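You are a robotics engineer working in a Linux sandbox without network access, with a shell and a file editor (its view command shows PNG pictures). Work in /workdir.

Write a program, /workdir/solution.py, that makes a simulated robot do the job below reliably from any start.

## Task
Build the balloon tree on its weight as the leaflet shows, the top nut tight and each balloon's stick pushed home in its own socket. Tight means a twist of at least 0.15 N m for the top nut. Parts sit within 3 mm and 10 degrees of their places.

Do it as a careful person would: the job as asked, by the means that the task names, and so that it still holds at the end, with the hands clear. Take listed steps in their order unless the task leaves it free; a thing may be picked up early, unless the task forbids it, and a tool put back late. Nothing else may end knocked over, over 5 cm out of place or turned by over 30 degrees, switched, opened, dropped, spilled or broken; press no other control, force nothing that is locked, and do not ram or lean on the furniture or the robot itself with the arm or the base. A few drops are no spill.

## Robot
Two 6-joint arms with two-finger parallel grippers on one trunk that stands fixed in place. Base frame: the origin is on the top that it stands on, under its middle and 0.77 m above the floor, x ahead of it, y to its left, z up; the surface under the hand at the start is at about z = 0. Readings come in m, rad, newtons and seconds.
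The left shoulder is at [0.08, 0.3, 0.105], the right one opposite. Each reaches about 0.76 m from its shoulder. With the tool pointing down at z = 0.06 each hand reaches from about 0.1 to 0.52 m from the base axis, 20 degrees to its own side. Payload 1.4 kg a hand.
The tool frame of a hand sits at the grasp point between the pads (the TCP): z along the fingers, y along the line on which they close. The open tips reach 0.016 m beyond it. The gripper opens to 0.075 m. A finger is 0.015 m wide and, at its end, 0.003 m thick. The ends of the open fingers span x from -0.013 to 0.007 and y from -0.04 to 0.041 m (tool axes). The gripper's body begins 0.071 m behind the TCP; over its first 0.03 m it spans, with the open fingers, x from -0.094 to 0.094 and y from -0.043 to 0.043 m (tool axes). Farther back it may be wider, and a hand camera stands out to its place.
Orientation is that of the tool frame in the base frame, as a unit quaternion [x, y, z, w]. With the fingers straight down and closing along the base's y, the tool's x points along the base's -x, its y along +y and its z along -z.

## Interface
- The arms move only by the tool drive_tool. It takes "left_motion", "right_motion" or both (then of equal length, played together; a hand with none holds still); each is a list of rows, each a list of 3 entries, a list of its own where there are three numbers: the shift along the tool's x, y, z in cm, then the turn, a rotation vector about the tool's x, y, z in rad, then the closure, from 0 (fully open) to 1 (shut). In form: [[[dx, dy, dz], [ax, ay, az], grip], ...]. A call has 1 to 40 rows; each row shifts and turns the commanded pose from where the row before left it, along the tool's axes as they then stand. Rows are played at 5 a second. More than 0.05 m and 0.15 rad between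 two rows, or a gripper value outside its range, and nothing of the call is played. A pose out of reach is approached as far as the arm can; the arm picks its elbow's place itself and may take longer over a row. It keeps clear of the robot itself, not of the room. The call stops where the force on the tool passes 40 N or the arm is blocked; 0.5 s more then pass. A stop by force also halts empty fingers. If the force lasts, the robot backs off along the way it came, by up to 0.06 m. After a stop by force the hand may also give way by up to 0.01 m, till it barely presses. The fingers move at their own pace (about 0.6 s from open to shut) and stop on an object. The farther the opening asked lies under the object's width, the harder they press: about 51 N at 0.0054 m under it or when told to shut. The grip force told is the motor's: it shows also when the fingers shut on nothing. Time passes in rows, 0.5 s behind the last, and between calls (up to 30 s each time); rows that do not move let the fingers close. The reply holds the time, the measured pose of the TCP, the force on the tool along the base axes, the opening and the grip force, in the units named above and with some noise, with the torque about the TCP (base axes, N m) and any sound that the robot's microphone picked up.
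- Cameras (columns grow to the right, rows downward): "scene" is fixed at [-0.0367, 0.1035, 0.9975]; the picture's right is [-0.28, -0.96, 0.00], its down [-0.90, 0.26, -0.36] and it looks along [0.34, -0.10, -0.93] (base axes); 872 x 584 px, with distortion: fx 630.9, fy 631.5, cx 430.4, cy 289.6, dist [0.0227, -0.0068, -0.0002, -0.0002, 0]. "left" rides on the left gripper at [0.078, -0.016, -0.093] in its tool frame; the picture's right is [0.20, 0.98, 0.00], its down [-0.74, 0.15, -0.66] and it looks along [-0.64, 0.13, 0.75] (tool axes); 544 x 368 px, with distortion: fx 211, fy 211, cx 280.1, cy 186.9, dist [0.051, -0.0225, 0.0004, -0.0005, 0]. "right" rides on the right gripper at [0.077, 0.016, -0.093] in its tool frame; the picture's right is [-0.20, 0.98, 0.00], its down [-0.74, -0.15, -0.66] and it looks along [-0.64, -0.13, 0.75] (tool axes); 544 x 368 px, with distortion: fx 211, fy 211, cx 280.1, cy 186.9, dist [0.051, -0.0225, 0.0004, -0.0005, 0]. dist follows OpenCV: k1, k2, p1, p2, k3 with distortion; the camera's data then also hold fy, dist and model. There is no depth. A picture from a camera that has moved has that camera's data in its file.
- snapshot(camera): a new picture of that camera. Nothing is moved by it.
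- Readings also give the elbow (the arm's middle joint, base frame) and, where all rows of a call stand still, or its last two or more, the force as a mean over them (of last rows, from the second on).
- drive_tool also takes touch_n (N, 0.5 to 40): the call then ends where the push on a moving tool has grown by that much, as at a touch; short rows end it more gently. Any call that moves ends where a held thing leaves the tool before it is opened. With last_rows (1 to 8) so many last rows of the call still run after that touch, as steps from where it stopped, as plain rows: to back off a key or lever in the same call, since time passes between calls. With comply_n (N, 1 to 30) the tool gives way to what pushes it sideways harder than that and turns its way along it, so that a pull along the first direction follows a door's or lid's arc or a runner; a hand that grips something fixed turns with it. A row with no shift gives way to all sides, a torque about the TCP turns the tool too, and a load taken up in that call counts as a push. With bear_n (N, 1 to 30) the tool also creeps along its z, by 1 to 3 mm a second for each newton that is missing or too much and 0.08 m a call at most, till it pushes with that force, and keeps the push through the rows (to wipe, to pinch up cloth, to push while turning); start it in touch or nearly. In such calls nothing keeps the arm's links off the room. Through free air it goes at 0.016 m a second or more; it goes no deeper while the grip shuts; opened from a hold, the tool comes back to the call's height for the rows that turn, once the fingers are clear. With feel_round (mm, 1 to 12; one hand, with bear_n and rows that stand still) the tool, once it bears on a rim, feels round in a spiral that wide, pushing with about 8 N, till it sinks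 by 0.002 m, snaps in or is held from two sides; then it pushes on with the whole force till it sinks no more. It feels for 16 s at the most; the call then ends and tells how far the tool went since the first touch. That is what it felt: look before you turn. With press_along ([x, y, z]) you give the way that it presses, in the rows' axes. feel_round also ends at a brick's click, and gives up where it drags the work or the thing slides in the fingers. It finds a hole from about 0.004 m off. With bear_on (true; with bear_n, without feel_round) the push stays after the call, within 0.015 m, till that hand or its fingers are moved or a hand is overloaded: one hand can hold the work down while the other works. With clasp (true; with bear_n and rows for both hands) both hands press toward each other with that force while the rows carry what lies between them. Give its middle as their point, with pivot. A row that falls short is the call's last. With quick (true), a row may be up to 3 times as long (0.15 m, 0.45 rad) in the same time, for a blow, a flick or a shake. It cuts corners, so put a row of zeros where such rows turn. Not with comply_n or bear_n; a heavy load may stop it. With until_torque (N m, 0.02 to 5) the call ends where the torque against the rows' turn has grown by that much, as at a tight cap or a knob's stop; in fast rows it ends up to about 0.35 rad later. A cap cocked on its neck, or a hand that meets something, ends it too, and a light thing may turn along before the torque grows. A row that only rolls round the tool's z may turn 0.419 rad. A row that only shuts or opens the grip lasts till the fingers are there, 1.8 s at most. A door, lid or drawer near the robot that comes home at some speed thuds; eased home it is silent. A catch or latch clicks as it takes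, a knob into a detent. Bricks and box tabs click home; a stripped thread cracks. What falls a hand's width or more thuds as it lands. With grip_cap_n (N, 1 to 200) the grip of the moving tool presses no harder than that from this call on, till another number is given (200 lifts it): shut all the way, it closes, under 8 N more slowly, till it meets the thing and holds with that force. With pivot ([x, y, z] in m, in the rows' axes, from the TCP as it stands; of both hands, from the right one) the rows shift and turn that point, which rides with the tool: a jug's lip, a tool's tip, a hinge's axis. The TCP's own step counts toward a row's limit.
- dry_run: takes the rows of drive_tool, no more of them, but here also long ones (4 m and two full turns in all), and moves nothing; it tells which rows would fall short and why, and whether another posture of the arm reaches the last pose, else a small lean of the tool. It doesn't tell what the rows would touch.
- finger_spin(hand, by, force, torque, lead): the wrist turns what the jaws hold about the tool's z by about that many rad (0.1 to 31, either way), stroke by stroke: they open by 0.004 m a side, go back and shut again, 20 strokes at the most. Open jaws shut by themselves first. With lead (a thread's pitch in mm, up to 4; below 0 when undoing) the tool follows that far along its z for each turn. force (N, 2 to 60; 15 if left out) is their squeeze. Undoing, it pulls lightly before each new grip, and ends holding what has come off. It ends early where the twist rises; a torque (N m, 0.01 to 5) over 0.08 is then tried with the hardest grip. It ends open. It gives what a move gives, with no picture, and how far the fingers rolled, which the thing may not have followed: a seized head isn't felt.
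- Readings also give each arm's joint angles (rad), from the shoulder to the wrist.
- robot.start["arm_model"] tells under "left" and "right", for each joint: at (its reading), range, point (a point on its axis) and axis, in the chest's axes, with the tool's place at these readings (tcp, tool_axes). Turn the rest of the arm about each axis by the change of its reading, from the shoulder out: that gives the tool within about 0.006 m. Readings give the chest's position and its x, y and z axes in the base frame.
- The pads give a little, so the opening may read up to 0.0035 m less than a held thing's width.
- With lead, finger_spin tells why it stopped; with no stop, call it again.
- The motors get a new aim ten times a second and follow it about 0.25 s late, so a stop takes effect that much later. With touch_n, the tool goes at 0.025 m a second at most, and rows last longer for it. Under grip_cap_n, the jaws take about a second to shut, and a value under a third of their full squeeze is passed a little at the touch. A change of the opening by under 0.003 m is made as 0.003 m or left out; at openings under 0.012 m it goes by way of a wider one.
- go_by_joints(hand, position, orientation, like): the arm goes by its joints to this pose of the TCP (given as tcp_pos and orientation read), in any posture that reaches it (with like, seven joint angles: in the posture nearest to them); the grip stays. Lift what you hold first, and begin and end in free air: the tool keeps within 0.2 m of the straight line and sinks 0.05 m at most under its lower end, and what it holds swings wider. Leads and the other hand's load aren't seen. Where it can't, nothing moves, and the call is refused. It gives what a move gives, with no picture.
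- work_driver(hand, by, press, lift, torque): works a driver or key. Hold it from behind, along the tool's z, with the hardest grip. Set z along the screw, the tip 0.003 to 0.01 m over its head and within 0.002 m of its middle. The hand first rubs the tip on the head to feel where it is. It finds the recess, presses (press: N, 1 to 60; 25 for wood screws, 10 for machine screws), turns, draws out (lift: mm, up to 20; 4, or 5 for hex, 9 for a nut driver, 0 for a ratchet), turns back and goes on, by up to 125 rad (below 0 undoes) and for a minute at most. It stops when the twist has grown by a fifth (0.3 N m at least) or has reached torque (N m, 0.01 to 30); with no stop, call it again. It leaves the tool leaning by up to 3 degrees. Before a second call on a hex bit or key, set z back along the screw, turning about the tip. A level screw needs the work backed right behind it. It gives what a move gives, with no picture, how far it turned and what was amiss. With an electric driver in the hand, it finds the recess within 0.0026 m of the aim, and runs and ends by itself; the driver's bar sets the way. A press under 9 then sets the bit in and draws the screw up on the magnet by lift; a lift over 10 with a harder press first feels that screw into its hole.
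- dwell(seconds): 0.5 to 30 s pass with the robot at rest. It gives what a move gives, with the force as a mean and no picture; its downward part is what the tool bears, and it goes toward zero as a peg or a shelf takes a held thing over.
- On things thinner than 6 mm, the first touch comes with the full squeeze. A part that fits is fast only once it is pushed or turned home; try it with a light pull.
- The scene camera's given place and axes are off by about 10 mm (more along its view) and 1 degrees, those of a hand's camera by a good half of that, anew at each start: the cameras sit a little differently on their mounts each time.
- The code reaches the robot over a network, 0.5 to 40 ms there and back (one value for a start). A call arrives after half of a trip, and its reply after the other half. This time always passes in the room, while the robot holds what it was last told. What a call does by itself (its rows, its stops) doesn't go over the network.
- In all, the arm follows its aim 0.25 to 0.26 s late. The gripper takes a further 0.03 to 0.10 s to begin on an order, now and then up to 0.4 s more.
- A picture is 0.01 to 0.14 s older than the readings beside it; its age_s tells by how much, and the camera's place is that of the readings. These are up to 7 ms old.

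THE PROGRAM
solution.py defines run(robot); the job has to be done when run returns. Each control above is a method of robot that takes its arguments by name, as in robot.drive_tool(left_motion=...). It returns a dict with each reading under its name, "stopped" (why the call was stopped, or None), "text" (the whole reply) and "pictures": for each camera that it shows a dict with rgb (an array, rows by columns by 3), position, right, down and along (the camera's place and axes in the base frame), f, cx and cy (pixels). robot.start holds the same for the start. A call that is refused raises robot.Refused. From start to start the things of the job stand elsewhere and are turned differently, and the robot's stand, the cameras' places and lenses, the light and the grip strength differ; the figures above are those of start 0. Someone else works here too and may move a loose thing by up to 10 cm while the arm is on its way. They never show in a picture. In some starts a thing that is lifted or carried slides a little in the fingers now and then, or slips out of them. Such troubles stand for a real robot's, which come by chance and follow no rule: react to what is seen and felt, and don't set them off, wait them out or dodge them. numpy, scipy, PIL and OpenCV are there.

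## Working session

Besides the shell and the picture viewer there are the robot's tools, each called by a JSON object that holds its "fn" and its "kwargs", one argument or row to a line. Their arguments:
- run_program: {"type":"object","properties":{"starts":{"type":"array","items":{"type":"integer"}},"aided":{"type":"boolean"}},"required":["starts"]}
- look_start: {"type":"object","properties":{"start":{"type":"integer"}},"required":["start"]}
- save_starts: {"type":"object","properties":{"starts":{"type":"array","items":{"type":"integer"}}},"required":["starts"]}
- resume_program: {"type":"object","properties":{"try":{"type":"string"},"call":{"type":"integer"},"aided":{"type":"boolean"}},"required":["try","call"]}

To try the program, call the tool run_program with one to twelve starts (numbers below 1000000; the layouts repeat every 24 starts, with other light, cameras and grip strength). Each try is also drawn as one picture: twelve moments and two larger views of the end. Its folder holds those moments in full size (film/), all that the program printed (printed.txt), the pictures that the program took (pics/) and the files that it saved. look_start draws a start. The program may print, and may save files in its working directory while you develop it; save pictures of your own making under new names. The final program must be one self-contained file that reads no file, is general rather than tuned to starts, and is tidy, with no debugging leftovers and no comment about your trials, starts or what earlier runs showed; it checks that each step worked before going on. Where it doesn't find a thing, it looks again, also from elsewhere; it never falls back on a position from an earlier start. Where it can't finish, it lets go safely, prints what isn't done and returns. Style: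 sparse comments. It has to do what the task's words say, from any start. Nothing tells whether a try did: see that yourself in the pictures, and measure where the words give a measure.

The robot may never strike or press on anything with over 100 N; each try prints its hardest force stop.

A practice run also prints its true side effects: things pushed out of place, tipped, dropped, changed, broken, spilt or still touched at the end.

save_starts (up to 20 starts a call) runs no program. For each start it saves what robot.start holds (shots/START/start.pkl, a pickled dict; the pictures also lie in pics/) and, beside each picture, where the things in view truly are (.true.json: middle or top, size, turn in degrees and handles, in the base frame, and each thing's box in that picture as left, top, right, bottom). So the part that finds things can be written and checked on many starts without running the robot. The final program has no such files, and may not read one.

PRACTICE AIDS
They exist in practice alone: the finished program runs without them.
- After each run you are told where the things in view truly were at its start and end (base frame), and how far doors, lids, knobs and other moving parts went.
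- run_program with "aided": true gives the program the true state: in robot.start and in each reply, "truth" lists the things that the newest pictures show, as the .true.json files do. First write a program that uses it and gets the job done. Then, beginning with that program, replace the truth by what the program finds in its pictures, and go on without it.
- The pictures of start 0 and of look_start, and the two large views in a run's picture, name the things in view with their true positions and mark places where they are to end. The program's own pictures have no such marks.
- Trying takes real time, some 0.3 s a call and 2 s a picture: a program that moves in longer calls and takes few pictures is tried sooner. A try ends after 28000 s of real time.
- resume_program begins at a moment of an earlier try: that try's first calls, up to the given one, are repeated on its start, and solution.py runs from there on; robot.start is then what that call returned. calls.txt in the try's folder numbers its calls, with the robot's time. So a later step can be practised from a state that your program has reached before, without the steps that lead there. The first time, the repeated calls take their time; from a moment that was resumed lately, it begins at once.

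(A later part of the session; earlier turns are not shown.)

```bash
cd /workdir && cat src/h_arms.py src/i_plan.py
```

```text
# ---------------------------------------------------------------- moving the arms

HOME = np.array([0, -0.12, 1.42, 1.26, PI / 2, 0])
PARK = np.array([-0.8, -0.37, 1.62, 1.26, PI / 2, 0])
FRICTION = np.array([0.48, 0.54, 0.67, 0.1, 0.112, 0.14])
LOAD_FRICTION = np.array([0.12, 0.133, 0.123, 0.07, 0.2, 0.12])
JERK = np.array([0.004, 0.0025, 0.003, 0.0035, 0.0025, 0.003])
STIFFNESS = np.array([80, 80, 80, 10, 10, 10])
WIDE, NARROW = 0.075, 0.014
OTHER = {'left': 'right', 'right': 'left'}


class Setback(Exception):
    """A step didn't go as planned."""


def lag_of(hand, q, effort=0):
    """How far an aim has to be ahead of each joint to move it."""
    return (FRICTION + LOAD_FRICTION * np.abs(effort - gravity_torque(hand, q))) / STIFFNESS


class Arm:
    """One arm's readings, and what it was last told."""

    def __init__(self, hand, reading):
        self.hand, self.grip, self.way = hand, 0.0, np.zeros(6)
        self.q = read_joints(hand, reading)
        self.note(reading)
        self.aim = self.q

    def note(self, reading):
        q = read_joints(self.hand, reading)
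        self.way = np.clip(self.way + (q - self.q) / np.maximum(BACKLASH, 0.002), -1, 1)
        self.q, self.gap = q, reading[self.hand + '_finger_gap']
        self.force = np.array(reading.get(self.hand + '_mean force', reading[self.hand + '_ft_force']))

    def stance(self):
        return Stance(self.hand, self.q, self.way, self.gap)


def rows_between(hand, aims, grip):
    T = fk(hand, np.array(aims))
    return [[(100 * d[:3]).tolist(), d[3:].tolist(), float(grip)] for d in map(untwist, inv(T[:-1]) @ T[1:])]


def in_rows(hand, start, aims):
    """The aims, with more put between those that are too far apart for a row."""
    out = [start]
    for aim in aims:
        step = untwist(inv(fk(hand, out[-1])) @ fk(hand, aim))
        n = 1.2 * max(norm(step[:3]) / 0.049, norm(step[3:]) / 0.148)
        out += list(np.linspace(out[-1], aim, int(n) + 2)[1:]) if n > 1.2 else [aim]
    return out[1:]


def eased(hand, a, b):
    """Joint aims from a to b, one a row, that start and end slowly."""
    T = fk(hand, np.linspace(a, b, 13))
    D = np.array([untwist(step) for step in inv(T[:-1]) @ T[1:]])
    rows = 12 * max(norm(D[:, :3]).max() / 0.046, norm(D[:, 3:]).max() / 0.14, np.abs(b - a).max() / 12 / 0.16)
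    n = int(np.ceil(rows)) + 2
    speed = np.minimum(np.minimum(np.arange(n) + 1, n - np.arange(n)), 2.0)
    return list(a + np.cumsum(speed)[:, None] / speed.sum() * (b - a))


class Rig:
    """The robot, with the estimate of where it and the things truly are."""

    def __init__(self, robot):
        self.robot, self.world, self.gains = robot, World(robot.start), {}
        self.arms = {hand: Arm(hand, robot.start) for hand in HANDS}
        self.unknown, self.ignored = [], []

    def call(self, name, **arguments):
        reading = getattr(self.robot, name)(**arguments)
        for arm in self.arms.values():
            before = arm.q
            arm.note(reading)
            self.world.wander(arm.hand, norm(arm.q - before))
        return reading

    def stances(self):
        return {hand: arm.stance() for hand, arm in self.arms.items()}

    def posture(self, hand):
        return self.world.true_q(hand, self.arms[hand].stance())

    def tool(self, hand):
        return self.world.stand(hand) @ fk(hand, self.posture(hand))

    def where(self, thing):
        if thing.parent is None:
            return thing.T
        return (self.where(thing.parent) if isinstance(thing.parent, Thing) else self.tool(thing.parent)) @ thing.T

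    def held(self, hand):
        return next((thing for thing in self.world.things if thing.parent == hand), None)

    def bodies(self, but=()):
        """Shapes and poses of all things and both arms, except the ones named."""
        out = [(thing.shape, self.where(thing)) for thing in self.world.things
               if thing not in (*but, *self.ignored) and thing.parent not in but]
        for hand in HANDS:
            if hand not in but:
                out += arm_bodies(self.world.stand(hand) @ links(hand, self.posture(hand)), self.arms[hand].gap)
        return out + self.unknown

    def room(self, hand, but=(), gap=None, laden=True):
        load = self.held(hand) if laden else None
        return Room(hand, self.world, self.bodies((hand, *but)), self.arms[hand].gap if gap is None else gap,
                    load and (load.shape, load.T))

    def snap(self, camera):
        shot = Shot(camera, self.robot.snapshot(camera=camera)['pictures'][camera], self.stances())
        shot.gain = self.gains.get(camera, shot.gain)
        self.world.aim(shot)
        shot.blank([], afresh=True)
        return shot

    def play(self, hand, aims, **options):
        """Send the joints these aims, one a row."""
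        arm = self.arms[hand]
        aims = in_rows(hand, arm.aim, np.clip(aims, Q_LOW + 0.005, Q_HIGH - 0.005))
        for first in range(0, len(aims), 40):
            part = aims[first:first + 40]
            reading = self.call('drive_tool', **{hand + '_motion': rows_between(hand, [arm.aim] + part, arm.grip)}, **options)
            arm.aim = arm.q if reading['stopped'] else part[-1]
            if reading['stopped']:
                break
            if 'out of reach' in reading['text']:
                self.relax(hand)
                break
        return reading

    def relax(self, hand):
        """Take the commanded pose back to where the arm stands."""
        arm = self.arms[hand]
        q, T = arm.q, fk(hand, arm.q)
        try:
            self.call('go_by_joints', hand=hand, position=T[:3, 3].tolist(),
                      orientation=Rotation.from_matrix(T[:3, :3]).as_quat().tolist(), like=np.insert(q, 2, 0).tolist())
            arm.aim = q
        except self.robot.Refused as refusal:
            print('Setback:', refusal)

    def follow(self, hand, path, force=np.zeros(3), **options):
        """Go through true joint angles, one a row; each aim is ahead by what friction and the tool's force take."""
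        arm, path = self.arms[hand], np.array(path)
        way, slack, aims = np.zeros(6), arm.way, []
        for q, step in zip(path, np.diff(path, axis=0, prepend=[self.posture(hand)])):
            way, slack = np.clip(way + step / 0.0015, -1, 1), np.clip(slack + step / 0.001, -1, 1)
            effort = force @ jacobian(hand, q)[:3]
            ahead = lag_of(hand, q, effort) * way + effort * (1 / STIFFNESS + np.r_[0, FLEX])
            aims.append(q - Stance(hand, q, slack, 0).terms @ self.world.error[hand] + ahead)
        reading = self.play(hand, aims, **options)
        if not reading['stopped']:
            arm.way = np.where(np.ptp(path, axis=0) > 0.02, slack, arm.way)
        return reading

    def make_room(self, hand, tools):
        """Send the other arm away if it is near where this one is going."""
        other = OTHER[hand]
        room = Room(hand, self.world, [], WIDE)
        q = room.solve(np.array(tools))[0]
        alone = room.clearance(q)
        room.bodies += self.bodies((hand, None, *(thing for thing in self.world.things if thing.parent != other)))
        if (room.clearance(q) < np.minimum(alone, 0.045) - 1e-4).any():
            route = self.way_to(other, PARK)
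            if not route:
                self.travel(hand, PARK)
            self.travel(other, PARK, route)

    def way_to(self, hand, goal, margins=(0.02, 0.02, 0.012)):
        room, start = self.room(hand), self.posture(hand)
        return next(filter(None, (room.route(start, goal, margin) for margin in margins)), None)

    def travel(self, hand, goal, route=None):
        """Go to a posture by a free way; the other arm makes room if it has to and is free to."""
        other = OTHER[hand]
        route = route or self.way_to(hand, goal)
        if not route and not self.held(other) and norm(self.arms[other].q - PARK) > 0.2:
            away = self.way_to(other, PARK)
            if away:
                self.travel(other, PARK, away)
        route = route or self.way_to(hand, goal, (0.02, 0.012, 0.012, 0.008, 0.008, 0.008))
        if not route:
            raise Setback('no free way for the %s arm' % hand)
        path = [q for a, b in zip(route, route[1:]) for q in eased(hand, a, b) + [b]]
        stopped = self.follow(hand, path)['stopped']
        miss = untwist(inv(fk(hand, goal)) @ fk(hand, self.posture(hand)))
        if stopped or norm(miss[:3]) > 0.015 or norm(miss[3:]) > 0.08:
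            raise Setback('the %s arm was held up' % hand)

    def glide(self, hand, goal, step=0.008, about=np.eye(4), **options):
        """Take the tool to a pose; the frame that it turns about, given in its own, goes straight."""
        start = self.tool(hand)
        change = untwist(inv(start) @ goal)
        n = int(max(norm(change[:3]) / step, norm(change[3:]) / (8 * step))) + 1
        path, margin = self.room(hand).solve(np.array([blend(start @ about, goal @ about, k / n) for k in range(1, n + 1)]) @ inv(about))
        if margin.min() < -0.05:
            raise Setback('the %s arm cannot reach there' % hand)
        return self.follow(hand, path, **options)

    def servo(self, hand, goal, point=np.zeros(3), axis=EZ, within=0.0006, lever=0.02, tries=5, along=0.35):
        """Bring a point of the tool to where the goal has it. Joints move in jerks, so only those that help are moved."""
        arm = self.arms[hand]
        weigh = np.zeros((6, 6))
        weigh[:3, :3], weigh[3:, 3:] = np.eye(3) - (1 - along) * np.outer(axis, axis), lever * np.eye(3)
        choices = np.array(np.unravel_index(np.arange(1, 64), [2] * 6)).T
        for attempt in range(tries + 1):
            T = self.tool(hand)
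            miss = weigh @ np.r_[apply(goal, point) - apply(T, point), rlog(goal[:3, :3] @ T[:3, :3].T)]
            if norm(miss) < within or attempt == tries:
                return norm(miss)
            J = jacobian(hand, self.posture(hand))
            J[:3] += np.cross(J[3:].T, T[:3, :3] @ point).T
            jerk = JERK * np.hypot(norm(J[:3].T - 0.65 * np.outer(axis @ J[:3], axis)), lever)
            J = weigh @ J
            steps = [np.linalg.solve((J * used).T @ (J * used) + 1e-5 * np.eye(6), (J * used).T @ miss) for used in choices]
            step = min(steps, key=lambda s: norm(miss - J @ s) ** 2 + np.sum(
                (jerk * (s != 0) * np.where(s * arm.way < 0, 1.4, 1)) ** 2))
            way, lag, full = np.sign(step), arm.aim - arm.q, lag_of(hand, arm.q)
            ahead = way * np.where(way * lag > 0.5 * full, np.minimum(way * lag, full + 0.007), 0.9 * full)
            self.play(hand, [arm.q + np.where(way, step + BACKLASH * (way - arm.way) + ahead, np.clip(lag, -0.6 * full, 0.6 * full))])

    def set_gap(self, hand, gap, **options):
        arm = self.arms[hand]
        letting_go, arm.grip = arm.grip == 1 and gap > 0, float(np.clip(1 - gap / WIDE, 0, 1))
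        self.play(hand, [arm.aim], **options)
        if letting_go:
            self.relax(hand)
        return arm.gap

    def set_free_gap(self, hand, gap):
        """Open or narrow the empty fingers, in a posture where they touch nothing by it."""
        before, room, T = self.arms[hand].gap, self.room(hand), self.tool(hand)
        if abs(before - gap) < 0.002:
            return
        B = np.vstack([tool_beads(hand, between)[:2 * len(FINGER_BEADS)] for between in np.linspace(before, gap, 8)])
        if clearance_of(apply(T, B[:, :3]), B[:, 3], room.bodies) < 0.005:
            tools = np.array([shifted(backed(T, back), up * EZ) for up in (0, 0.02, 0.05) for back in (0.02, 0.04, 0.06, 0)])
            q, margin = room.solve(tools)
            q = q[(margin > 0.05) & (clearance_of(apply(tools, B[:, :3]), B[:, 3], room.bodies) > 0.01) & (room.clearance(q) > 0.01)]
            route = len(q) and self.way_to(hand, q[0])
            self.travel(hand, q[0] if route else PARK, route)
        if self.set_gap(hand, gap) > gap + 0.005:
            self.set_gap(hand, before)
            raise Setback('something is between the %s fingers' % hand)


# ---------------------------------------------------------------- choosing grasps

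def symmetries(kind, any_spin=False):
    n = 16 if any_spin else SHAPES[kind].fold or 24
    turns = pose(rz(np.arange(n) * 2 * PI / n))
    return np.concatenate([turns, turns @ pose(rx(PI))]) if kind == 'sleeve' else turns


class Grasp:
    """G is the tool's pose in the thing's frame; the pads meet the thing at the origin of its frame 'spot'."""

    def __init__(self, name, spot, width, merit, G, slack=0.016):
        self.name, self.spot, self.width, self.merit, self.G, self.slack = name, spot, width, merit, G, slack
        self.opening = width + slack

    def turned(self, S):
        return Grasp(self.name, S @ self.spot, self.width, self.merit, S @ self.G, self.slack)

    def widened(self, more):
        return Grasp(self.name, self.spot, self.width, self.merit, self.G, self.slack + more)


def pinches(name, width, merit, heights, azimuths=(0,), depths=(0.002, 0.009), at=np.eye(4)):
    """Grasps across the z axis of a frame, from all sides."""
    return [Grasp(name, spot, width, merit - 12 * depth, spot @ pose(ry(PI + pitch)) @ pose(None, [0.002, 0, -depth]))
            for z in heights for azimuth in azimuths for spot in [at @ pose(rz(azimuth), [0, 0, z])]
            for pitch in np.arange(-15, 15) * PI / 15 for depth in depths]


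def grasps(kind):
    shape = SHAPES[kind]
    if hasattr(shape, 'grasps'):
        return shape.grasps
    if kind in BALLOONS:
        found = [grasp.widened(0.006) for grasp in pinches('body', 0.032, 0.3, [BELLY[kind] - 0.002], depths=(0.003,))]
        found += pinches('stick', 0.006, 0, (0.032, 0.041), np.arange(8) * PI / 8, (0.005, 0.0115))
        found += pinches('stick', 0.006, -0.2, (0.012, 0.022), np.arange(-1, 2) * PI / 12, (0.0115,))
    elif kind in SOCKETS:
        found = pinches('socket', 0.0142, 0, [-0.0075], np.arange(4) * PI / 2, (0.004, 0.009), SOCKETS[kind][0])
        found += pinches('body', 0.028, 0.2, [0.01]) if kind == 'hub2' else []
        found += pinches('faces', HUB, -0.2, [0], (0, PI), (0.005, 0.01), pose(rx(PI / 2), [0, 0, HUB / 2]))
    elif kind == 'bow':
        found = pinches('dome', 0.039, 0, [0.008], np.arange(4) * PI / 8, (0.004, 0.01))
        found += pinches('peg', 0.006, -0.2, [-0.0075], np.arange(4) * PI / 8, (0.0105,))
    elif kind == 'weight':
        found = pinches('rod', 0.0098, 0, (0.07, 0.085, 0.1), np.arange(4) * PI / 2, (-0.003,))
    else:
        width, length, off = (0.022, SLEEVE, 0.004) if kind == 'sleeve' else (0.0254, NUT, 0.009)
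        found = pinches('body', width, 0, [0]) + pinches('body', width, -12 * off, (-off, off))
        found += [g for g in pinches('faces', length, -0.4, [0], (0, PI), (0.008,), pose(rx(PI / 2))) if g.G[1, 2] > 0.99]
    G, B = np.array([g.G for g in found]), np.array([tool_beads('left', g.width) for g in found])
    fits = clearance_of(apply(G, B[..., :3]), B[..., 3], [(shape, np.eye(4))], False) > -0.0015
    shape.grasps = [grasp for grasp, ok in zip(found, fits) if ok and open_round(shape, grasp.G, grasp.opening)]
    return shape.grasps


def open_round(shape, G, opening):
    """Whether the open hand gets to this pose in the shape's frame without touching it."""
    B, way = tool_beads('left', opening), np.array([backed(G, back) for back in (0, 0.012, 0.03)])
    return clearance_of(apply(way, B[:, :3]), B[:, 3], [(shape, np.eye(4))], False).min() > 0.002


def backed(T, distance):
    return T @ pose(None, [0, 0, -distance])


def raised(T, distance):
    return T @ pose(None, [0, 0, distance])


def ease_of(room, stages, leeway=0.0):
    """How comfortable runs of tool poses are, or -1; each stage is (poses, opening, clearance needed)."""
    solved = [room.solve(Ts) for Ts, _, _ in stages]
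    margin = np.min([m for _, m in solved], 0) - 0.1 + 20 * leeway
    steady = np.max([np.abs(q - solved[0][0]).max(-1) for q, _ in solved], 0) < 1.1
    spare = np.where((margin > 0) & steady, 0.008, -1)
    for (q, _), (_, gap, need) in zip(solved, stages):
        i = np.flatnonzero(spare > 0)
        spare[i] = np.minimum(spare[i], room.clearance(q[i], tool_beads(room.hand, gap)) - need + leeway)
    return np.where(spare > 0, np.sqrt(np.clip(margin, 0, 0.3)) + 4 * np.sqrt(np.abs(spare)), -1)


def rated(room, poses, candidates, stages, leeway=0.0, skew=0.0):
    """For each grasp that works at one of the thing's poses, turned by skew about the pads: (ease, the best such pose)."""
    out = {}
    for width in {grasp.width for grasp in candidates}:
        group = [grasp for grasp in candidates if grasp.width == width]
        pads = (poses[:, None] @ np.array([grasp.spot for grasp in group]))[..., :3, 3]
        T = pose(rz(skew), pads - pads @ rz(skew).T) @ poses[:, None]
        G = np.tile([grasp.G for grasp in group], (len(poses), 1, 1))
        ease = ease_of(room, stages(T.reshape(-1, 4, 4), G, group[0]), leeway).reshape(len(poses), -1)
        out.update({g: (e.max() + g.merit, T[e.argmax(), k]) for k, (g, e) in enumerate(zip(group, ease.T)) if e.max() >= 0})
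    return out


APPROACH, LIFT, HOVER = 0.045, 0.035, 0.012


def taking(T, G, grasp, graze=0.0):
    """The stages of picking a thing up; the fingertips may graze what it lies on."""
    tools = T @ G
    return [(shifted(tools, graze * EZ), grasp.opening, 0.0015), (backed(tools, APPROACH / 2), grasp.opening, 0.004),
            (backed(tools, APPROACH), grasp.opening, 0.006), (shifted(tools, LIFT * EZ), grasp.width, 0.003)]


def hand_room(hand, pairs):
    """For pairs of grasps, the first by this hand: how near the hands get while either comes or goes."""
    room = np.ones(len(pairs))
    for mover, order in ((hand, 1), (OTHER[hand], -1)):
        for widths in {(a.width, b.width) for a, b in pairs}:
            i = [k for k, (a, b) in enumerate(pairs) if (a.width, b.width) == widths and room[k] > 0]
            if i:
                moving, still = zip(*(pairs[k][::order] for k in i))
                T = inv(np.array([g.G for g in still])) @ np.array([g.G for g in moving])
                bodies = hand_bodies(np.eye(4), still[0].width)
                for gap, back in ((moving[0].width, 0), *((moving[0].opening, back) for back in (0, 0.012, 0.03))):
                    B = tool_beads(mover, gap)
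                    room[i] = np.minimum(room[i], clearance_of(apply(backed(T, back), B[:, :3]), B[:, 3], bodies, False))
    return room


class Place:
    """Where a part belongs in the weight's frame, and how far above that (along its z) it starts to go in."""

    def __init__(self, step, name, kind, T, depth, host=None, rest=0.0):
        self.step, self.name, self.kind, self.T, self.depth, self.host, self.rest = step, name, kind, T, depth, host, rest
        self.body = SHAPES[kind], T

    def putting(self, T, G, grasp):
        tools, free = raised(T, self.rest) @ G, grasp.width + 0.008
        return [(tools, free, 0.002), (raised(T, (self.rest + self.depth) / 2) @ G, grasp.width, 0.003),
                (raised(T, self.depth + HOVER) @ G, grasp.width, 0.006), (backed(tools, 0.03), free, 0.003)]

    def access(self, filled, n=70):
        """Some ways for a hand to put the part here when those places are filled: (grasp, pose) pairs."""
        bodies, found = [(SHAPES['weight'], np.eye(4))] + [place.body for place in filled], []
        pairs = [(grasp, self.T @ S) for grasp in grasps(self.kind) for S in symmetries(self.kind)]
        for width in {grasp.width for grasp in grasps(self.kind)}:
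            group = [pair for pair in pairs if pair[0].width == width]
            group = [group[k] for k in RNG.permutation(len(group))[:900]]
            T, G, fit = np.array([T for _, T in group]), np.array([g.G for g, _ in group]), np.arange(len(group))
            for tools, gap, need in self.putting(T, G, group[0][0]):
                B = tool_beads('left', gap)
                fit = fit[clearance_of(apply(tools[fit], B[:, :3]), B[:, 3], bodies) > need] if len(fit) else fit
            found += [group[k] for k in fit[:n]]
        return found


def leaflet_steps():
    """The places in the order of the leaflet; the weight's front is its -y side."""
    low, high, plug = DECK + SLEEVE, DECK + 2 * SLEEVE + HUB, 0.018

    def on_rod(step, name, kind, bottom, rest=0.0):
        T = pose(None, [0, 0, bottom - SHAPES[kind].corners[:, 2].min()])
        return Place(step, name, kind, T, ROD_TOP - bottom, rest=rest)

    def balloon(step, name, kind, host, k):
        mouth = host.T @ SOCKETS[host.kind][k]
        return Place(step, name, kind, raised(pose(swing(EZ, mouth[:3, 2]), mouth[:3, 3]), 0.0012 - plug), plug, host)

    four, two = on_rod(3, 'four-socket hub', 'hub4', low), on_rod(5, 'two-socket hub', 'hub2', high)
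    return [on_rod(2, 'lower sleeve', 'sleeve', DECK), Place(2, 'bow', 'bow', pose(None, BOW_HOLE), PEG), four,
            on_rod(4, 'upper sleeve', 'sleeve', low + HUB), two, on_rod(6, 'top nut', 'nut', high + HUB, 0.0072),
            Place(7, 'star', 'star', pose(None, [0, 0, high + HUB + NUT - plug]), plug),
            balloon(7, 'right purple heart', 'purple', two, 0), balloon(7, 'left purple heart', 'purple', two, 1),
            balloon(8, 'right teal balloon', 'teal', four, 0), balloon(8, 'left teal balloon', 'teal', four, 1),
            balloon(8, 'left pink heart', 'pink', four, 2), balloon(8, 'right pink heart', 'pink', four, 3)]


PLACES = leaflet_steps()
TOP_NUT = PLACES[5]
```

```bash
cd /workdir && cat src/j_watch.py src/k_job.py
```

```text
# ---------------------------------------------------------------- keeping track of things

SURVEY = np.array([[0.32, -0.25, 1.96, 1.33, 0.91, 1.94], [-0.84, -0.1, 1.82, 1.28, 0.76, 1.89], [0.39, -0.32, 1.73, 1.45, 1.61, 0.79],
                   [0.6, -0.02, 1.57, 1.16, 2.18, 1.93], [1.29, -0.39, 1.76, 1.45, 1.79, 0.88], HOME, [0.04, -0.53, 1.87, 1.32, 1.49, -1.4],
                   [0.65, -0.17, 1.85, 1.37, 2.21, -1.9], [1.26, -0.53, 2.15, 1.32, 2.35, -1.4], [-0.74, -0.21, 1.62, 1.43, 1.5, -1.79]])
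WEIGHT_ROOM = limb(drum(0.1, 0, 0.1, 0.13, 8))
ON_ROD = ('sleeve', 'hub4', 'hub2')
STAR = np.vstack([np.zeros(3), np.eye(3), -np.eye(3)])


def attitudes_of_tool(hand, toward, n):
    """Random turns of the tool, of the kind that the arm can take up near a point."""
    q = RNG.uniform([-0.6, 0, 0, 1.1, 0.35, -1.9], [0.6, 0, 0, 3.3, 2.8, 1.9], (n, 6))
    q[:, 0] += heading(apply(mirrored(hand, pose(None, -BASE)), toward) * [1, -1 if hand == 'left' else 1, 1])
    return fk(hand, q)[:, :3, :3]


def sharpness(eye, point, axis):
    """How well a picture from the eye pins the point down in each direction; a stick along the axis shows little along itself."""
    v = unit(point - eye)
    along = axis - (v @ axis)[..., None] * v
    blind = 0.95 * v[..., None] * v[..., None, :] + 0.75 * along[..., None] * along[..., None, :]
    return (np.eye(3) - blind) / np.maximum(norm(point - eye), 0.11)[..., None, None] ** 2


def seen_share(eye, point, bodies, size):
    P = point + 0.4 * size * STAR + size * unit(eye - point)
    hidden = np.zeros(len(P), bool)
    for shape, T in bodies:
        hidden |= shape.hides((eye - T[:3, 3]) @ T[:3, :3], (P - T[:3, 3]) @ T[:3, :3])
    return 1 - hidden.mean()


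class Watcher(Rig):
    """Finds the things, and checks on them."""

    def sweep(self, hand, postures):
        aims = [self.arms[hand].aim]
        for q in postures:
            aims += eased(hand, aims[-1], q)
        if self.play(hand, aims[1:] + aims[-1:])['stopped']:
            raise Setback('the %s arm was held up' % hand)

    def survey(self):
        for hand in HANDS:
            self.sweep(hand, [HOME, PARK])
        scene = self.snap('scene')
        for _ in range(3):
            shots = [scene]
            for hand in HANDS:
                for q in SURVEY:
                    self.sweep(hand, [q])
                    shots.append(self.snap(hand))
                self.sweep(hand, [PARK])
            scene = self.snap('scene')
            if not changed(shots[0], scene):
                break
        self.gains = read_table(self.world, shots)
        self.block, self.board, self.weight, self.leaflet = self.world.things
        for thing in self.world.things:
            thing.sure = True
        self.gather(shots)

    def parts(self, kinds=NEEDED):
        return [thing for thing in self.world.things if thing.kind in kinds]

    def tree(self):
        return [thing for thing in self.world.things if self.weight in (thing, thing.parent)]

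    def missing(self):
        return {kind: n - len(self.parts([kind])) for kind, n in NEEDED.items() if len(self.parts([kind])) < n}

    def gather(self, shots, wanted=None, **region):
        """Add those of the missing parts to the world that the shots show."""
        known, found = self.bodies(HANDS), []
        for kind, _, T, sigma in find_parts(wanted or self.missing(), shots, known, known[:2], **region):
            found.append(self.world.add(kind, T, np.zeros(6)))
            self.world.reset(found[-1], None, T, doubt(kind, T, sigma / 2))
            found[-1].sure = kind in BALLOONS and T[2, 2] > 0.95
        return found

    def lose(self, thing):
        self.world.things.remove(thing)

    def look(self, cameras, things=()):
        return self.heed(self.study([self.snap(camera) for camera in cameras], things))

    def heed(self, lost):
        for thing in lost:
            thing.sure = False
        if self.weight in lost:
            raise Setback('the weight is not where it was')
        return lost

    def study(self, shots, things):
        """Refine the estimate; gives the things that the shots don't show where they should be."""
        things = list(dict.fromkeys([*things, self.block, self.board, *self.tree()]))
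        memo, lost = self.world.memo(), []
        while True:
            things = [thing for thing in things if thing not in lost and thing.parent not in lost]
            edges = self.world.absorb(shots, things)
            for thing in things:
                own = [e for (_, key), e in edges.items() if key is thing]
                thing.seen, thing.agreement = sum(e.count for e in own), agreement(own)
            amiss = [t for t in things if t.seen > 25 and t.agreement < 0.2 * t.seen / (t.seen + 20)
                     and not (t.parent is self.weight and t.kind in ON_ROD)]
            if not amiss:
                return lost
            lost += amiss
            self.world.recall(memo)

    def eye(self, hand):
        return (self.tool(hand) @ self.world.mount[hand])[:3, 3]

    def vantage(self, hand, point, eyes=(), keep_off=(), facing=None, axis=np.zeros(3), level=False):
        """A posture from which the hand's camera adds most to what the eyes see of the point, or None."""
        n, mount, here = 4000, self.world.mount[hand], self.posture(hand)
        room, bodies = self.room(hand, gap=NARROW), self.bodies((hand,))
        room.bodies += keep_off
        known = sum(sharpness(eye, point, axis) for eye in eyes) + np.eye(3)
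        size = 0.006 if level else 0.013 if axis.any() else 0.022

        def best(q):
            C = room.tool(q) @ mount
            x, y, z = apply(inv(C), point[None])[:, 0].T
            ok = (np.abs(x) < 0.75 * z) & (-y > 0.1 * z) & (-y < 0.6 * z) & (z > 0.1) & (room.margin(q) > 0.15) & (q[:, 0] < 1.9)
            ok[ok] = room.clearance(q[ok]) > 0.018
            q, places = q[ok], C[ok, :3, 3]
            blur = np.sum(np.linalg.inv(known + sharpness(places, point, axis)) * (np.eye(3) - 0.9 * np.outer(axis, axis)), (1, 2))
            cost = np.log(blur) + np.minimum(norm(q - here), 0.1) + 0.06 * norm(q - here)
            cost += 6 * level * np.maximum(unit(places - point) @ axis - 0.25, 0)
            targets = np.broadcast_to(point, places.shape)
            if facing is not None:
                along = unit(places - point) @ facing
                cost = cost - 3 * np.log(np.minimum(np.abs(along) / norm(facing), 0.8) + 0.05)
                targets = point + np.sign(along)[:, None] * facing
            return q[sorted(np.argsort(cost)[:50], key=lambda i: cost[i] - 3 * seen_share(places[i], targets[i], bodies, size))[:6]]

        ray = unit(np.c_[RNG.uniform(-0.7, 0.7, n), RNG.uniform(-0.55, -0.15, n), np.ones(n)])
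        spot = apply(mount, ray * RNG.uniform(0.13, 0.38, (n, 1)))
        R = attitudes_of_tool(hand, point, n)
        q, margin = room.solve(pose(R, point - (R @ spot[..., None])[..., 0]))
        q = best(np.vstack([here, q[margin > 0.15]]))
        for spread in (0.15, 0.07):
            q = best(np.vstack([q, np.repeat(q, 60, 0) + RNG.normal(size=(60 * len(q), 6)) * spread * [0.5, 1, 1, 1, 1, 2]]))
        return q[0] if len(q) else None

    def observe(self, hand, point, *arguments, **options):
        """Bring the hand's camera to a vantage, if there is one that it can get to."""
        for _ in range(2):
            q = self.vantage(hand, point, *arguments, **options)
            if q is not None:
                if self.arms[hand].gap > NARROW + 0.004:
                    self.set_free_gap(hand, NARROW)
                route = self.way_to(hand, q, (0.02, 0.014))
                if route:
                    self.travel(hand, q, route)
                    return True
        return False

    def close_up(self, point, shots, facing=None):
        """One more shot of a point, by the nearer hand if it can."""
        for hand in HANDS[::1 if point[1] > 0 else -1]:
            if not self.held(hand) and self.observe(hand, point, [shot.C[:3, 3] for shot in shots], facing=facing):
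                return [self.snap(hand)]
        return []

    def examine(self, thing):
        """Look at a loose part from close by, and fit it afresh."""
        point, shots = apply(thing.T, heart_of(thing.kind)), []
        for _ in range(2):
            shots += self.close_up(point, shots)
        self.study(shots, [])
        self.lose(thing)
        found = self.gather(shots + [self.snap('scene')], {thing.kind: 1}, low=point[:2] - 0.12, high=point[:2] + 0.12)
        if not found:
            raise Setback('the %s is not where it was' % thing.kind)
        thing = found[0]
        self.study(shots, found)
        for _ in range(4 if thing.kind == 'nut' else 0):
            vote = socket_side(thing.T, shots, self.bodies((*HANDS, thing)))
            if vote < 0:
                self.world.reset(thing, None, thing.T @ pose(rx(PI)), self.world.cov[thing.at, thing.at].diagonal() * np.eye(6))
            if abs(vote) > 0.25:
                break
            shots = self.close_up(thing.T[:3, 3], shots, thing.T[:3, 2] * NUT / 2) + shots
            self.study(shots[:1], found)
        thing.sure = True

    def tour(self):
        """Shots of the whole table, taken with heed to what stands on it."""
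        shots = []
        for hand in HANDS:
            self.travel(hand, PARK)
        for hand in HANDS:
            for q in SURVEY:
                if self.room(hand).clearance(q)[0] > 0.03:
                    self.travel(hand, q)
                    shots.append(self.snap(hand))
            self.travel(hand, PARK)
        return shots + [self.snap('scene')]

    def locate(self, base):
        """Make sure of where the weight or a board stands; tells whether it has moved."""
        before = base.T
        riders = [t for t in self.parts() if t.parent is None and floor_height(apply(t.T, heart_of(t.kind)), [(base.shape, before)]) > 0]
        for attempt in range(3):
            shots = self.tour() if attempt == 2 else [self.snap(camera) for camera in ('scene', *HANDS)]
            if base in self.study(shots, []) or base.seen < 40:
                near = np.linspace(-0.12, 0.12, 9)
                T = find_standing(base.kind, shots, before[0, 3] + near, before[1, 3] + near, heading(before[:3, 0]) + 5 * near)[0]
                self.world.reset(base, None, T, np.diag(np.square([0.008, 0.008, 0, 0, 0, 0.06])))
                if base in self.study(shots, []) or base.agreement < 0.3:
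                    base.T = before
                    self.unknown = [(WEIGHT_ROOM, before)] * (base is self.weight)
                    for hand in HANDS:
                        self.travel(hand, PARK)
                    continue
            self.unknown, base.sure = [], True
            moved = differ(base.kind, before, base.T, 0.006, 0.05)
            for thing in riders if moved else []:
                T = base.T @ inv(before) @ thing.T
                self.world.reset(thing, None, T, doubt(thing.kind, T, SEATED / 2))
            return moved
        raise Setback('the %s cannot be found' % base.kind)

    def take_stock(self):
        """Check on all loose parts, and look for the missing ones."""
        shots = self.tour()
        for thing in self.study(shots, [thing for thing in self.parts() if thing.parent is None]):
            if thing.kind in NEEDED and thing.parent is None:
                self.lose(thing)
        self.gather(shots)


# ---------------------------------------------------------------- handling things

TIP = np.array([0.001, 0, 0.016])
GRIPPED = np.array([0.0015, 0.0005, 0.0015, 0.03, 0.07, 0.04])
SLIDE = np.array([0.001, 0.0003, 0.001, 0.015, 0.04, 0.02])
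NUDGED = np.diag(np.square([0.001, 0.001, 0, 0, 0, 0.012]))


def in_hand_doubt(T, sigma):
    """Covariance of a held thing's pose, from spreads along the tool's axes about the TCP."""
    A = adjoint(inv(T))
    return A @ np.diag(np.square(sigma)) @ A.T


def midway_poses(hand, n=7000):
    """Poses that the tool can take up between the arms."""
    spots = RNG.uniform([0.2, -0.32, 0.08], [0.48, 0.32, 0.34], (n, 3))
    tools = pose(attitudes_of_tool(hand, spots.mean(0), n), spots)
    q, within = ik(hand, tools)
    return tools[within & (posture_margin(q) > 0.15)]


MIDWAY = {hand: midway_poses(hand) for hand in HANDS}


class Handler(Watcher):
    """Takes things, carries them and lets them go."""

    def take_options(self, hand, thing, leeway, extra=()):
        """Rated grasps, each with the pose to take the thing at. A balloon may be taken askew: the closing fingers turn it."""
        room, at, found = self.room(hand, (OTHER[hand], thing), laden=False), self.where(thing), {}
        room.bodies += extra
        for skew in (0, 0.2, -0.2, 0.4, -0.4)[:5 if thing.kind in BALLOONS else 1]:
            candidates = grasps(thing.kind) if skew or not leeway else [grasp.widened(-4 * leeway) for grasp in grasps(thing.kind)]
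            options = rated(room, at @ symmetries(thing.kind), candidates, partial(taking, graze=2 * leeway), leeway, skew)
            for grasp, (ease, T) in options.items():
                if ease - abs(skew) > found.get(grasp, [-9])[0] and (not skew or open_round(thing.shape, inv(at) @ T @ grasp.G, grasp.opening)):
                    found[grasp] = ease - abs(skew), T
        return found

    def reach(self, hand, T):
        self.travel(hand, self.room(hand).solve(T)[0])

    def grip(self, hand, thing, grasp, S, cameras, squeeze=200):
        """From in front of the thing: look, go in and shut the fingers. S is the symmetry under which the grasp is meant."""
        for back in (APPROACH / 2, 0):
            if thing in self.look(cameras, [thing]):
                raise Setback('the %s is not where it was' % thing.kind)
            self.glide(hand, backed(self.where(thing) @ S @ grasp.G, back))
        self.servo(hand, self.where(thing) @ S @ grasp.G, within=0.0012, lever=0.035, tries=2)
        meant = max(symmetries(thing.kind), key=lambda X: np.sum(X * S))
        skew = norm(rlog(meant[:3, :3].T @ S[:3, :3]))
        if not -0.0045 < self.set_gap(hand, 0, grip_cap_n=squeeze) - grasp.width < 0.004 + 0.015 * skew:
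            thing.sure = False
            self.set_gap(hand, grasp.opening, grip_cap_n=200)
            self.retreat(hand, APPROACH / 2)
            raise Setback('the fingers did not shut on the %s' % thing.kind)
        T = inv(self.tool(hand)) @ self.where(thing)
        spot = T @ meant @ grasp.spot
        axis = spot[:3, 2] * [1, 0, 1]
        side = np.sign(spot[1, 1]) * EY if thing.shape.fold and grasp.name in ('body', 'rod', 'faces') else spot[:3, 1]
        T = pose(frame(axis, np.cross(side, axis)), spot[:3, 3] * [1, 0, 1]) @ inv(spot) @ T
        if thing.kind == 'sleeve' and T[2, 2] > 0:
            T = T @ pose(rx(PI))
        self.world.reset(thing, hand, T, in_hand_doubt(T, GRIPPED) + np.diag([0, 0, 0, 0, 0, (0.6 * skew) ** 2]))

    def take(self, hand, thing, grasp, T, squeeze=200):
        S = inv(self.where(thing)) @ T
        self.make_room(hand, [tool for tool, _, _ in taking(T, grasp.G, grasp)])
        self.set_free_gap(hand, grasp.opening)
        self.reach(hand, backed(T @ grasp.G, APPROACH))
        self.grip(hand, thing, grasp, S, [hand], squeeze)

    def fetch(self, hand, thing, grasp, T):
        """Pick a part up. A peg is drawn from its hole with a light grip: cocked, it would take the board along."""
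        foot = apply(T, [0, 0, thing.shape.corners[:, 2].min()])
        slab = next((slab for slab in (self.block, self.board) if floor_height(foot, [(slab.shape, slab.T)]) > 0), None)
        stuck_in = slab and foot[2] < slab.shape.corners[:, 2].max() - 0.008 and T[2, 2] > 0.95
        self.take(hand, thing, grasp, T, 6 if stuck_in else 200)
        start = self.tool(hand)
        risen = self.draw_out(hand, apply(inv(start), foot), slab.shape.corners[:, 2].max() - foot[2]) if stuck_in else True
        try:
            if risen:
                self.glide(hand, shifted(start, LIFT * EZ), 0.005)
                self.set_gap(hand, 0, grip_cap_n=200)
                if slab:
                    self.world.loosen(slab, 4 * NUDGED)
                self.check_load(hand, [hand])
        finally:
            weighed_down = self.arms[hand].gap > 0.002 and (self.tool(hand) - start)[2, 3] < LIFT - 0.01
            if not risen or stuck_in and weighed_down and (slab.seen < 20 or slab.agreement < 0.3):
                self.glide(hand, start, 0.004)
                self.release(hand, grasp.opening)
                self.retreat(hand)
                self.world.loosen(slab, 9 * NUDGED)
                thing.sure = slab.sure = False
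                raise Setback('the %s is jammed in the %s' % (thing.kind, slab.kind))

    def draw_out(self, hand, foot, depth):
        """Raise the tool in short steps that keep a point of it upright over a hole; true if it gets above the hole's depth."""
        start = self.tool(hand)
        for _ in range(9):
            risen = (apply(self.tool(hand), foot) - apply(start, foot))[2]
            if risen > depth - 0.005:
                return True
            self.servo(hand, shifted(start, (risen + 0.005) * EZ), foot, EZ, 0, 0.04, 1, 1)
        return False

    def check_load(self, hand, cameras, shots=()):
        """See how the thing lies in the fingers now."""
        thing = self.held(hand)
        if self.arms[hand].gap > 0.002:
            shots, before, fits = [*shots, *map(self.snap, cameras)], self.world.memo(), []
            for scale in (1, 5):
                self.world.recall(before)
                self.world.loosen(thing, in_hand_doubt(thing.T, scale * SLIDE))
                lost = self.study(shots, [thing])
                fits.append((thing.agreement - 0.01 * scale, lost, self.world.memo()))
                if thing.agreement > 0.35 or thing.seen < 25:
                    break
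            _, lost, memo = max(fits, key=lambda fit: fit[0])
            self.world.recall(memo)
            if thing not in self.heed(lost):
                return
        thing.sure = False
        raise Setback('the %s is not in the fingers as it was' % thing.kind)

    def release(self, hand, gap, parent=None):
        self.play(hand, [self.arms[hand].q])
        self.world.attach(self.held(hand), parent, self.stances())
        self.set_gap(hand, gap)

    def retreat(self, hand, distance=APPROACH):
        room, T = self.room(hand), self.tool(hand)
        ends = [backed(T, distance * share) for share in (1, 0.66, 0.4)]
        self.glide(hand, next((end for end in ends if room.solve(end)[1] > 0.02), ends[-1]))

    def holding(self, hand):
        """The grasp that the hand truly has."""
        return Grasp('held', np.eye(4), round(self.arms[hand].gap + 0.001, 4), 0, inv(self.held(hand).T))

    def matches(self, thing, giver, firsts, seconds):
        """Yields pairs of rated grasps, the first by the giver, that fit on the thing together, with poses in which both arms reach."""
        turns, room = symmetries(thing.kind), self.room(OTHER[giver])
        pairs = [(a, b, S) for a in firsts for b in seconds for S in turns[::max(len(turns) // 8, 1)]]
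        worth = np.array([firsts[a] + seconds[b] for a, b, _ in pairs])
        some = np.argsort(-worth - 1.5 * RNG.random(len(pairs)))[:1000]
        pairs = [(a, b.turned(S)) for a, b, S in (pairs[k] for k in some)]
        apart = hand_room(giver, pairs)
        for k in np.argsort(-worth[some] - 30 * np.minimum(apart, 0.012) - 0.2 * RNG.random(len(some))):
            if apart[k] > 0.004:
                T = MIDWAY[giver] @ inv(pairs[k][0].G)
                T = T[room.solve(T @ pairs[k][1].G)[1] > 0.15]
                if len(T):
                    yield *pairs[k], T

    def meeting(self, thing, giver, first, second, T):
        """The best of these poses of the thing for passing it from the giver's grasp to the other hand's, or None."""
        holds = {giver: first, OTHER[giver]: second}
        rooms = {hand: self.room(hand, (*HANDS, thing), g.opening, False) for hand, g in holds.items()}
        T, B = T[:250], shape_beads(thing.shape)
        ease = np.min([ease_of(rooms[hand], [(backed(T @ g.G, back), g.opening, 0.015) for back in (0, APPROACH)])
                       for hand, g in holds.items()], 0)
        ease[clearance_of(apply(T, B[:, :3]), B[:, 3], rooms[giver].bodies) < 0.025] = -1
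        order = np.flatnonzero(ease > 0)
        for k in order[np.argsort(apply(T[order], heart_of(thing.kind)[None])[:, 0, 2] - ease[order])][:12]:
            at, off = ({hand: rooms[hand].solve(backed(T[k] @ g.G, back))[0] for hand, g in holds.items()} for back in (0, APPROACH))
            if min(rooms[hand].apart(mine[hand], rooms[OTHER[hand]], theirs[OTHER[hand]])
                   for hand in HANDS for mine, theirs in ((at, at), (at, off), (off, at))) > 0.03:
                return T[k]
        return None

    def hand_over(self, giver, grasp, T):
        thing, taker, opening = self.held(giver), OTHER[giver], self.holding(giver).opening
        self.make_room(giver, [T @ inv(thing.T)])
        self.reach(giver, T @ inv(thing.T))
        self.check_load(giver, [giver])
        self.set_free_gap(taker, grasp.opening)
        self.reach(taker, backed(self.where(thing) @ grasp.G, APPROACH))
        self.check_load(giver, HANDS)
        self.grip(taker, thing, grasp, np.eye(4), HANDS)
        self.set_gap(giver, opening)
        self.retreat(giver)
        self.check_load(taker, HANDS)

    def set_down(self, hand, keep_off=()):
        """Lay what the hand holds on a free part of the table, as low as it goes."""
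        thing, n = self.held(hand), 3000
        room = self.room(hand, (OTHER[hand],))
        spots = RNG.uniform([0.12, 0, 0], [0.48, 0.52, 0], (n, 3)) * [1, 1 if hand == 'left' else -1, 1]
        tools = pose(attitudes_of_tool(hand, [0.35, 0.3 if hand == 'left' else -0.3, 0], n), spots)
        B = np.vstack([room.beads, tool_beads(hand, self.holding(hand).opening)])
        tools[:, 2, 3] = 0.002 - (apply(tools, B[:, :3])[..., 2] - B[:, 3]).min(1)
        tools = tools[np.all([room.solve(T)[1] > 0.1 for T in (tools, shifted(tools, LIFT * EZ), backed(tools, APPROACH))], 0)]
        heights = apply(tools @ thing.T, heart_of(thing.kind)[None])[:, 0, 2]
        for T in tools[np.argsort(heights)]:
            P = apply(T @ thing.T, shape_beads(thing.shape)[:, :3])
            if (clearance_of(P, 0, room.bodies + list(keep_off), False) > 0.035
                    and room.clearance(room.solve(shifted(T, 0.02 * EZ))[0])[0] > 0.02):
                self.make_room(hand, [T])
                self.reach(hand, shifted(T, LIFT * EZ))
                self.glide(hand, T, 0.004)
                self.release(hand, self.holding(hand).opening)
                self.retreat(hand)
                thing.sure = False
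                return
        raise Setback('there is no room to lay the %s down' % thing.kind)

    def brace_poses(self, hand, point, keep_off):
        """Poses, in the weight's frame, in which the shut fingertips stand on its deck; best first."""
        n, W = 12000, self.weight.T
        R = attitudes_of_tool(hand, W[:3, 3], n)
        R = R[R[:, 2, 2] < -0.5]
        spots = apply(W, np.c_[RNG.uniform(-1, 1, (len(R), 2)) * [0.056, 0.061], np.full(len(R), DECK)])
        tools = pose(R, spots - R @ TIP)[norm(spots - W[:3, 3]) > 0.055]
        room = self.room(hand, (OTHER[hand],), gap=0)
        room.bodies += keep_off
        ease = ease_of(room, [(shifted(tools, 0.012 * EZ), 0, 0.006), (shifted(backed(tools, 0.03), 0.012 * EZ), 0, 0.01)])
        x, y, z = apply(inv(tools @ self.world.mount[hand]), point[None])[:, 0].T
        worth = ease + 0.1 * ((np.abs(x) < z) & (y > -0.75 * z) & (y < 0.2 * z)) - 0.4 * tools[:, 2, 2]
        order = np.flatnonzero(ease > 0)
        return inv(W) @ tools[order[np.argsort(-worth[order])]]

    def brace(self, hand, G, force):
        """Hold the weight down with the fingertips."""
        self.set_free_gap(hand, 0.003)
        self.reach(hand, shifted(backed(self.weight.T @ G, 0.03), 0.012 * EZ))
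        self.look([hand])
        self.glide(hand, shifted(self.weight.T @ G, 0.012 * EZ))
        self.glide(hand, self.weight.T @ G, 0.003)
        self.lean(hand, -force * EZ)

    def lean(self, hand, force):
        """Build up a force at the tool, from where it stands."""
        arm = self.arms[hand]
        effort = force @ jacobian(hand, self.posture(hand))[:3]
        goal = arm.q + effort * (1 / STIFFNESS + np.r_[0, FLEX])
        return self.play(hand, np.linspace(arm.aim, goal, 2 + int(np.abs(goal - arm.aim).max() / 0.03))[1:])
```

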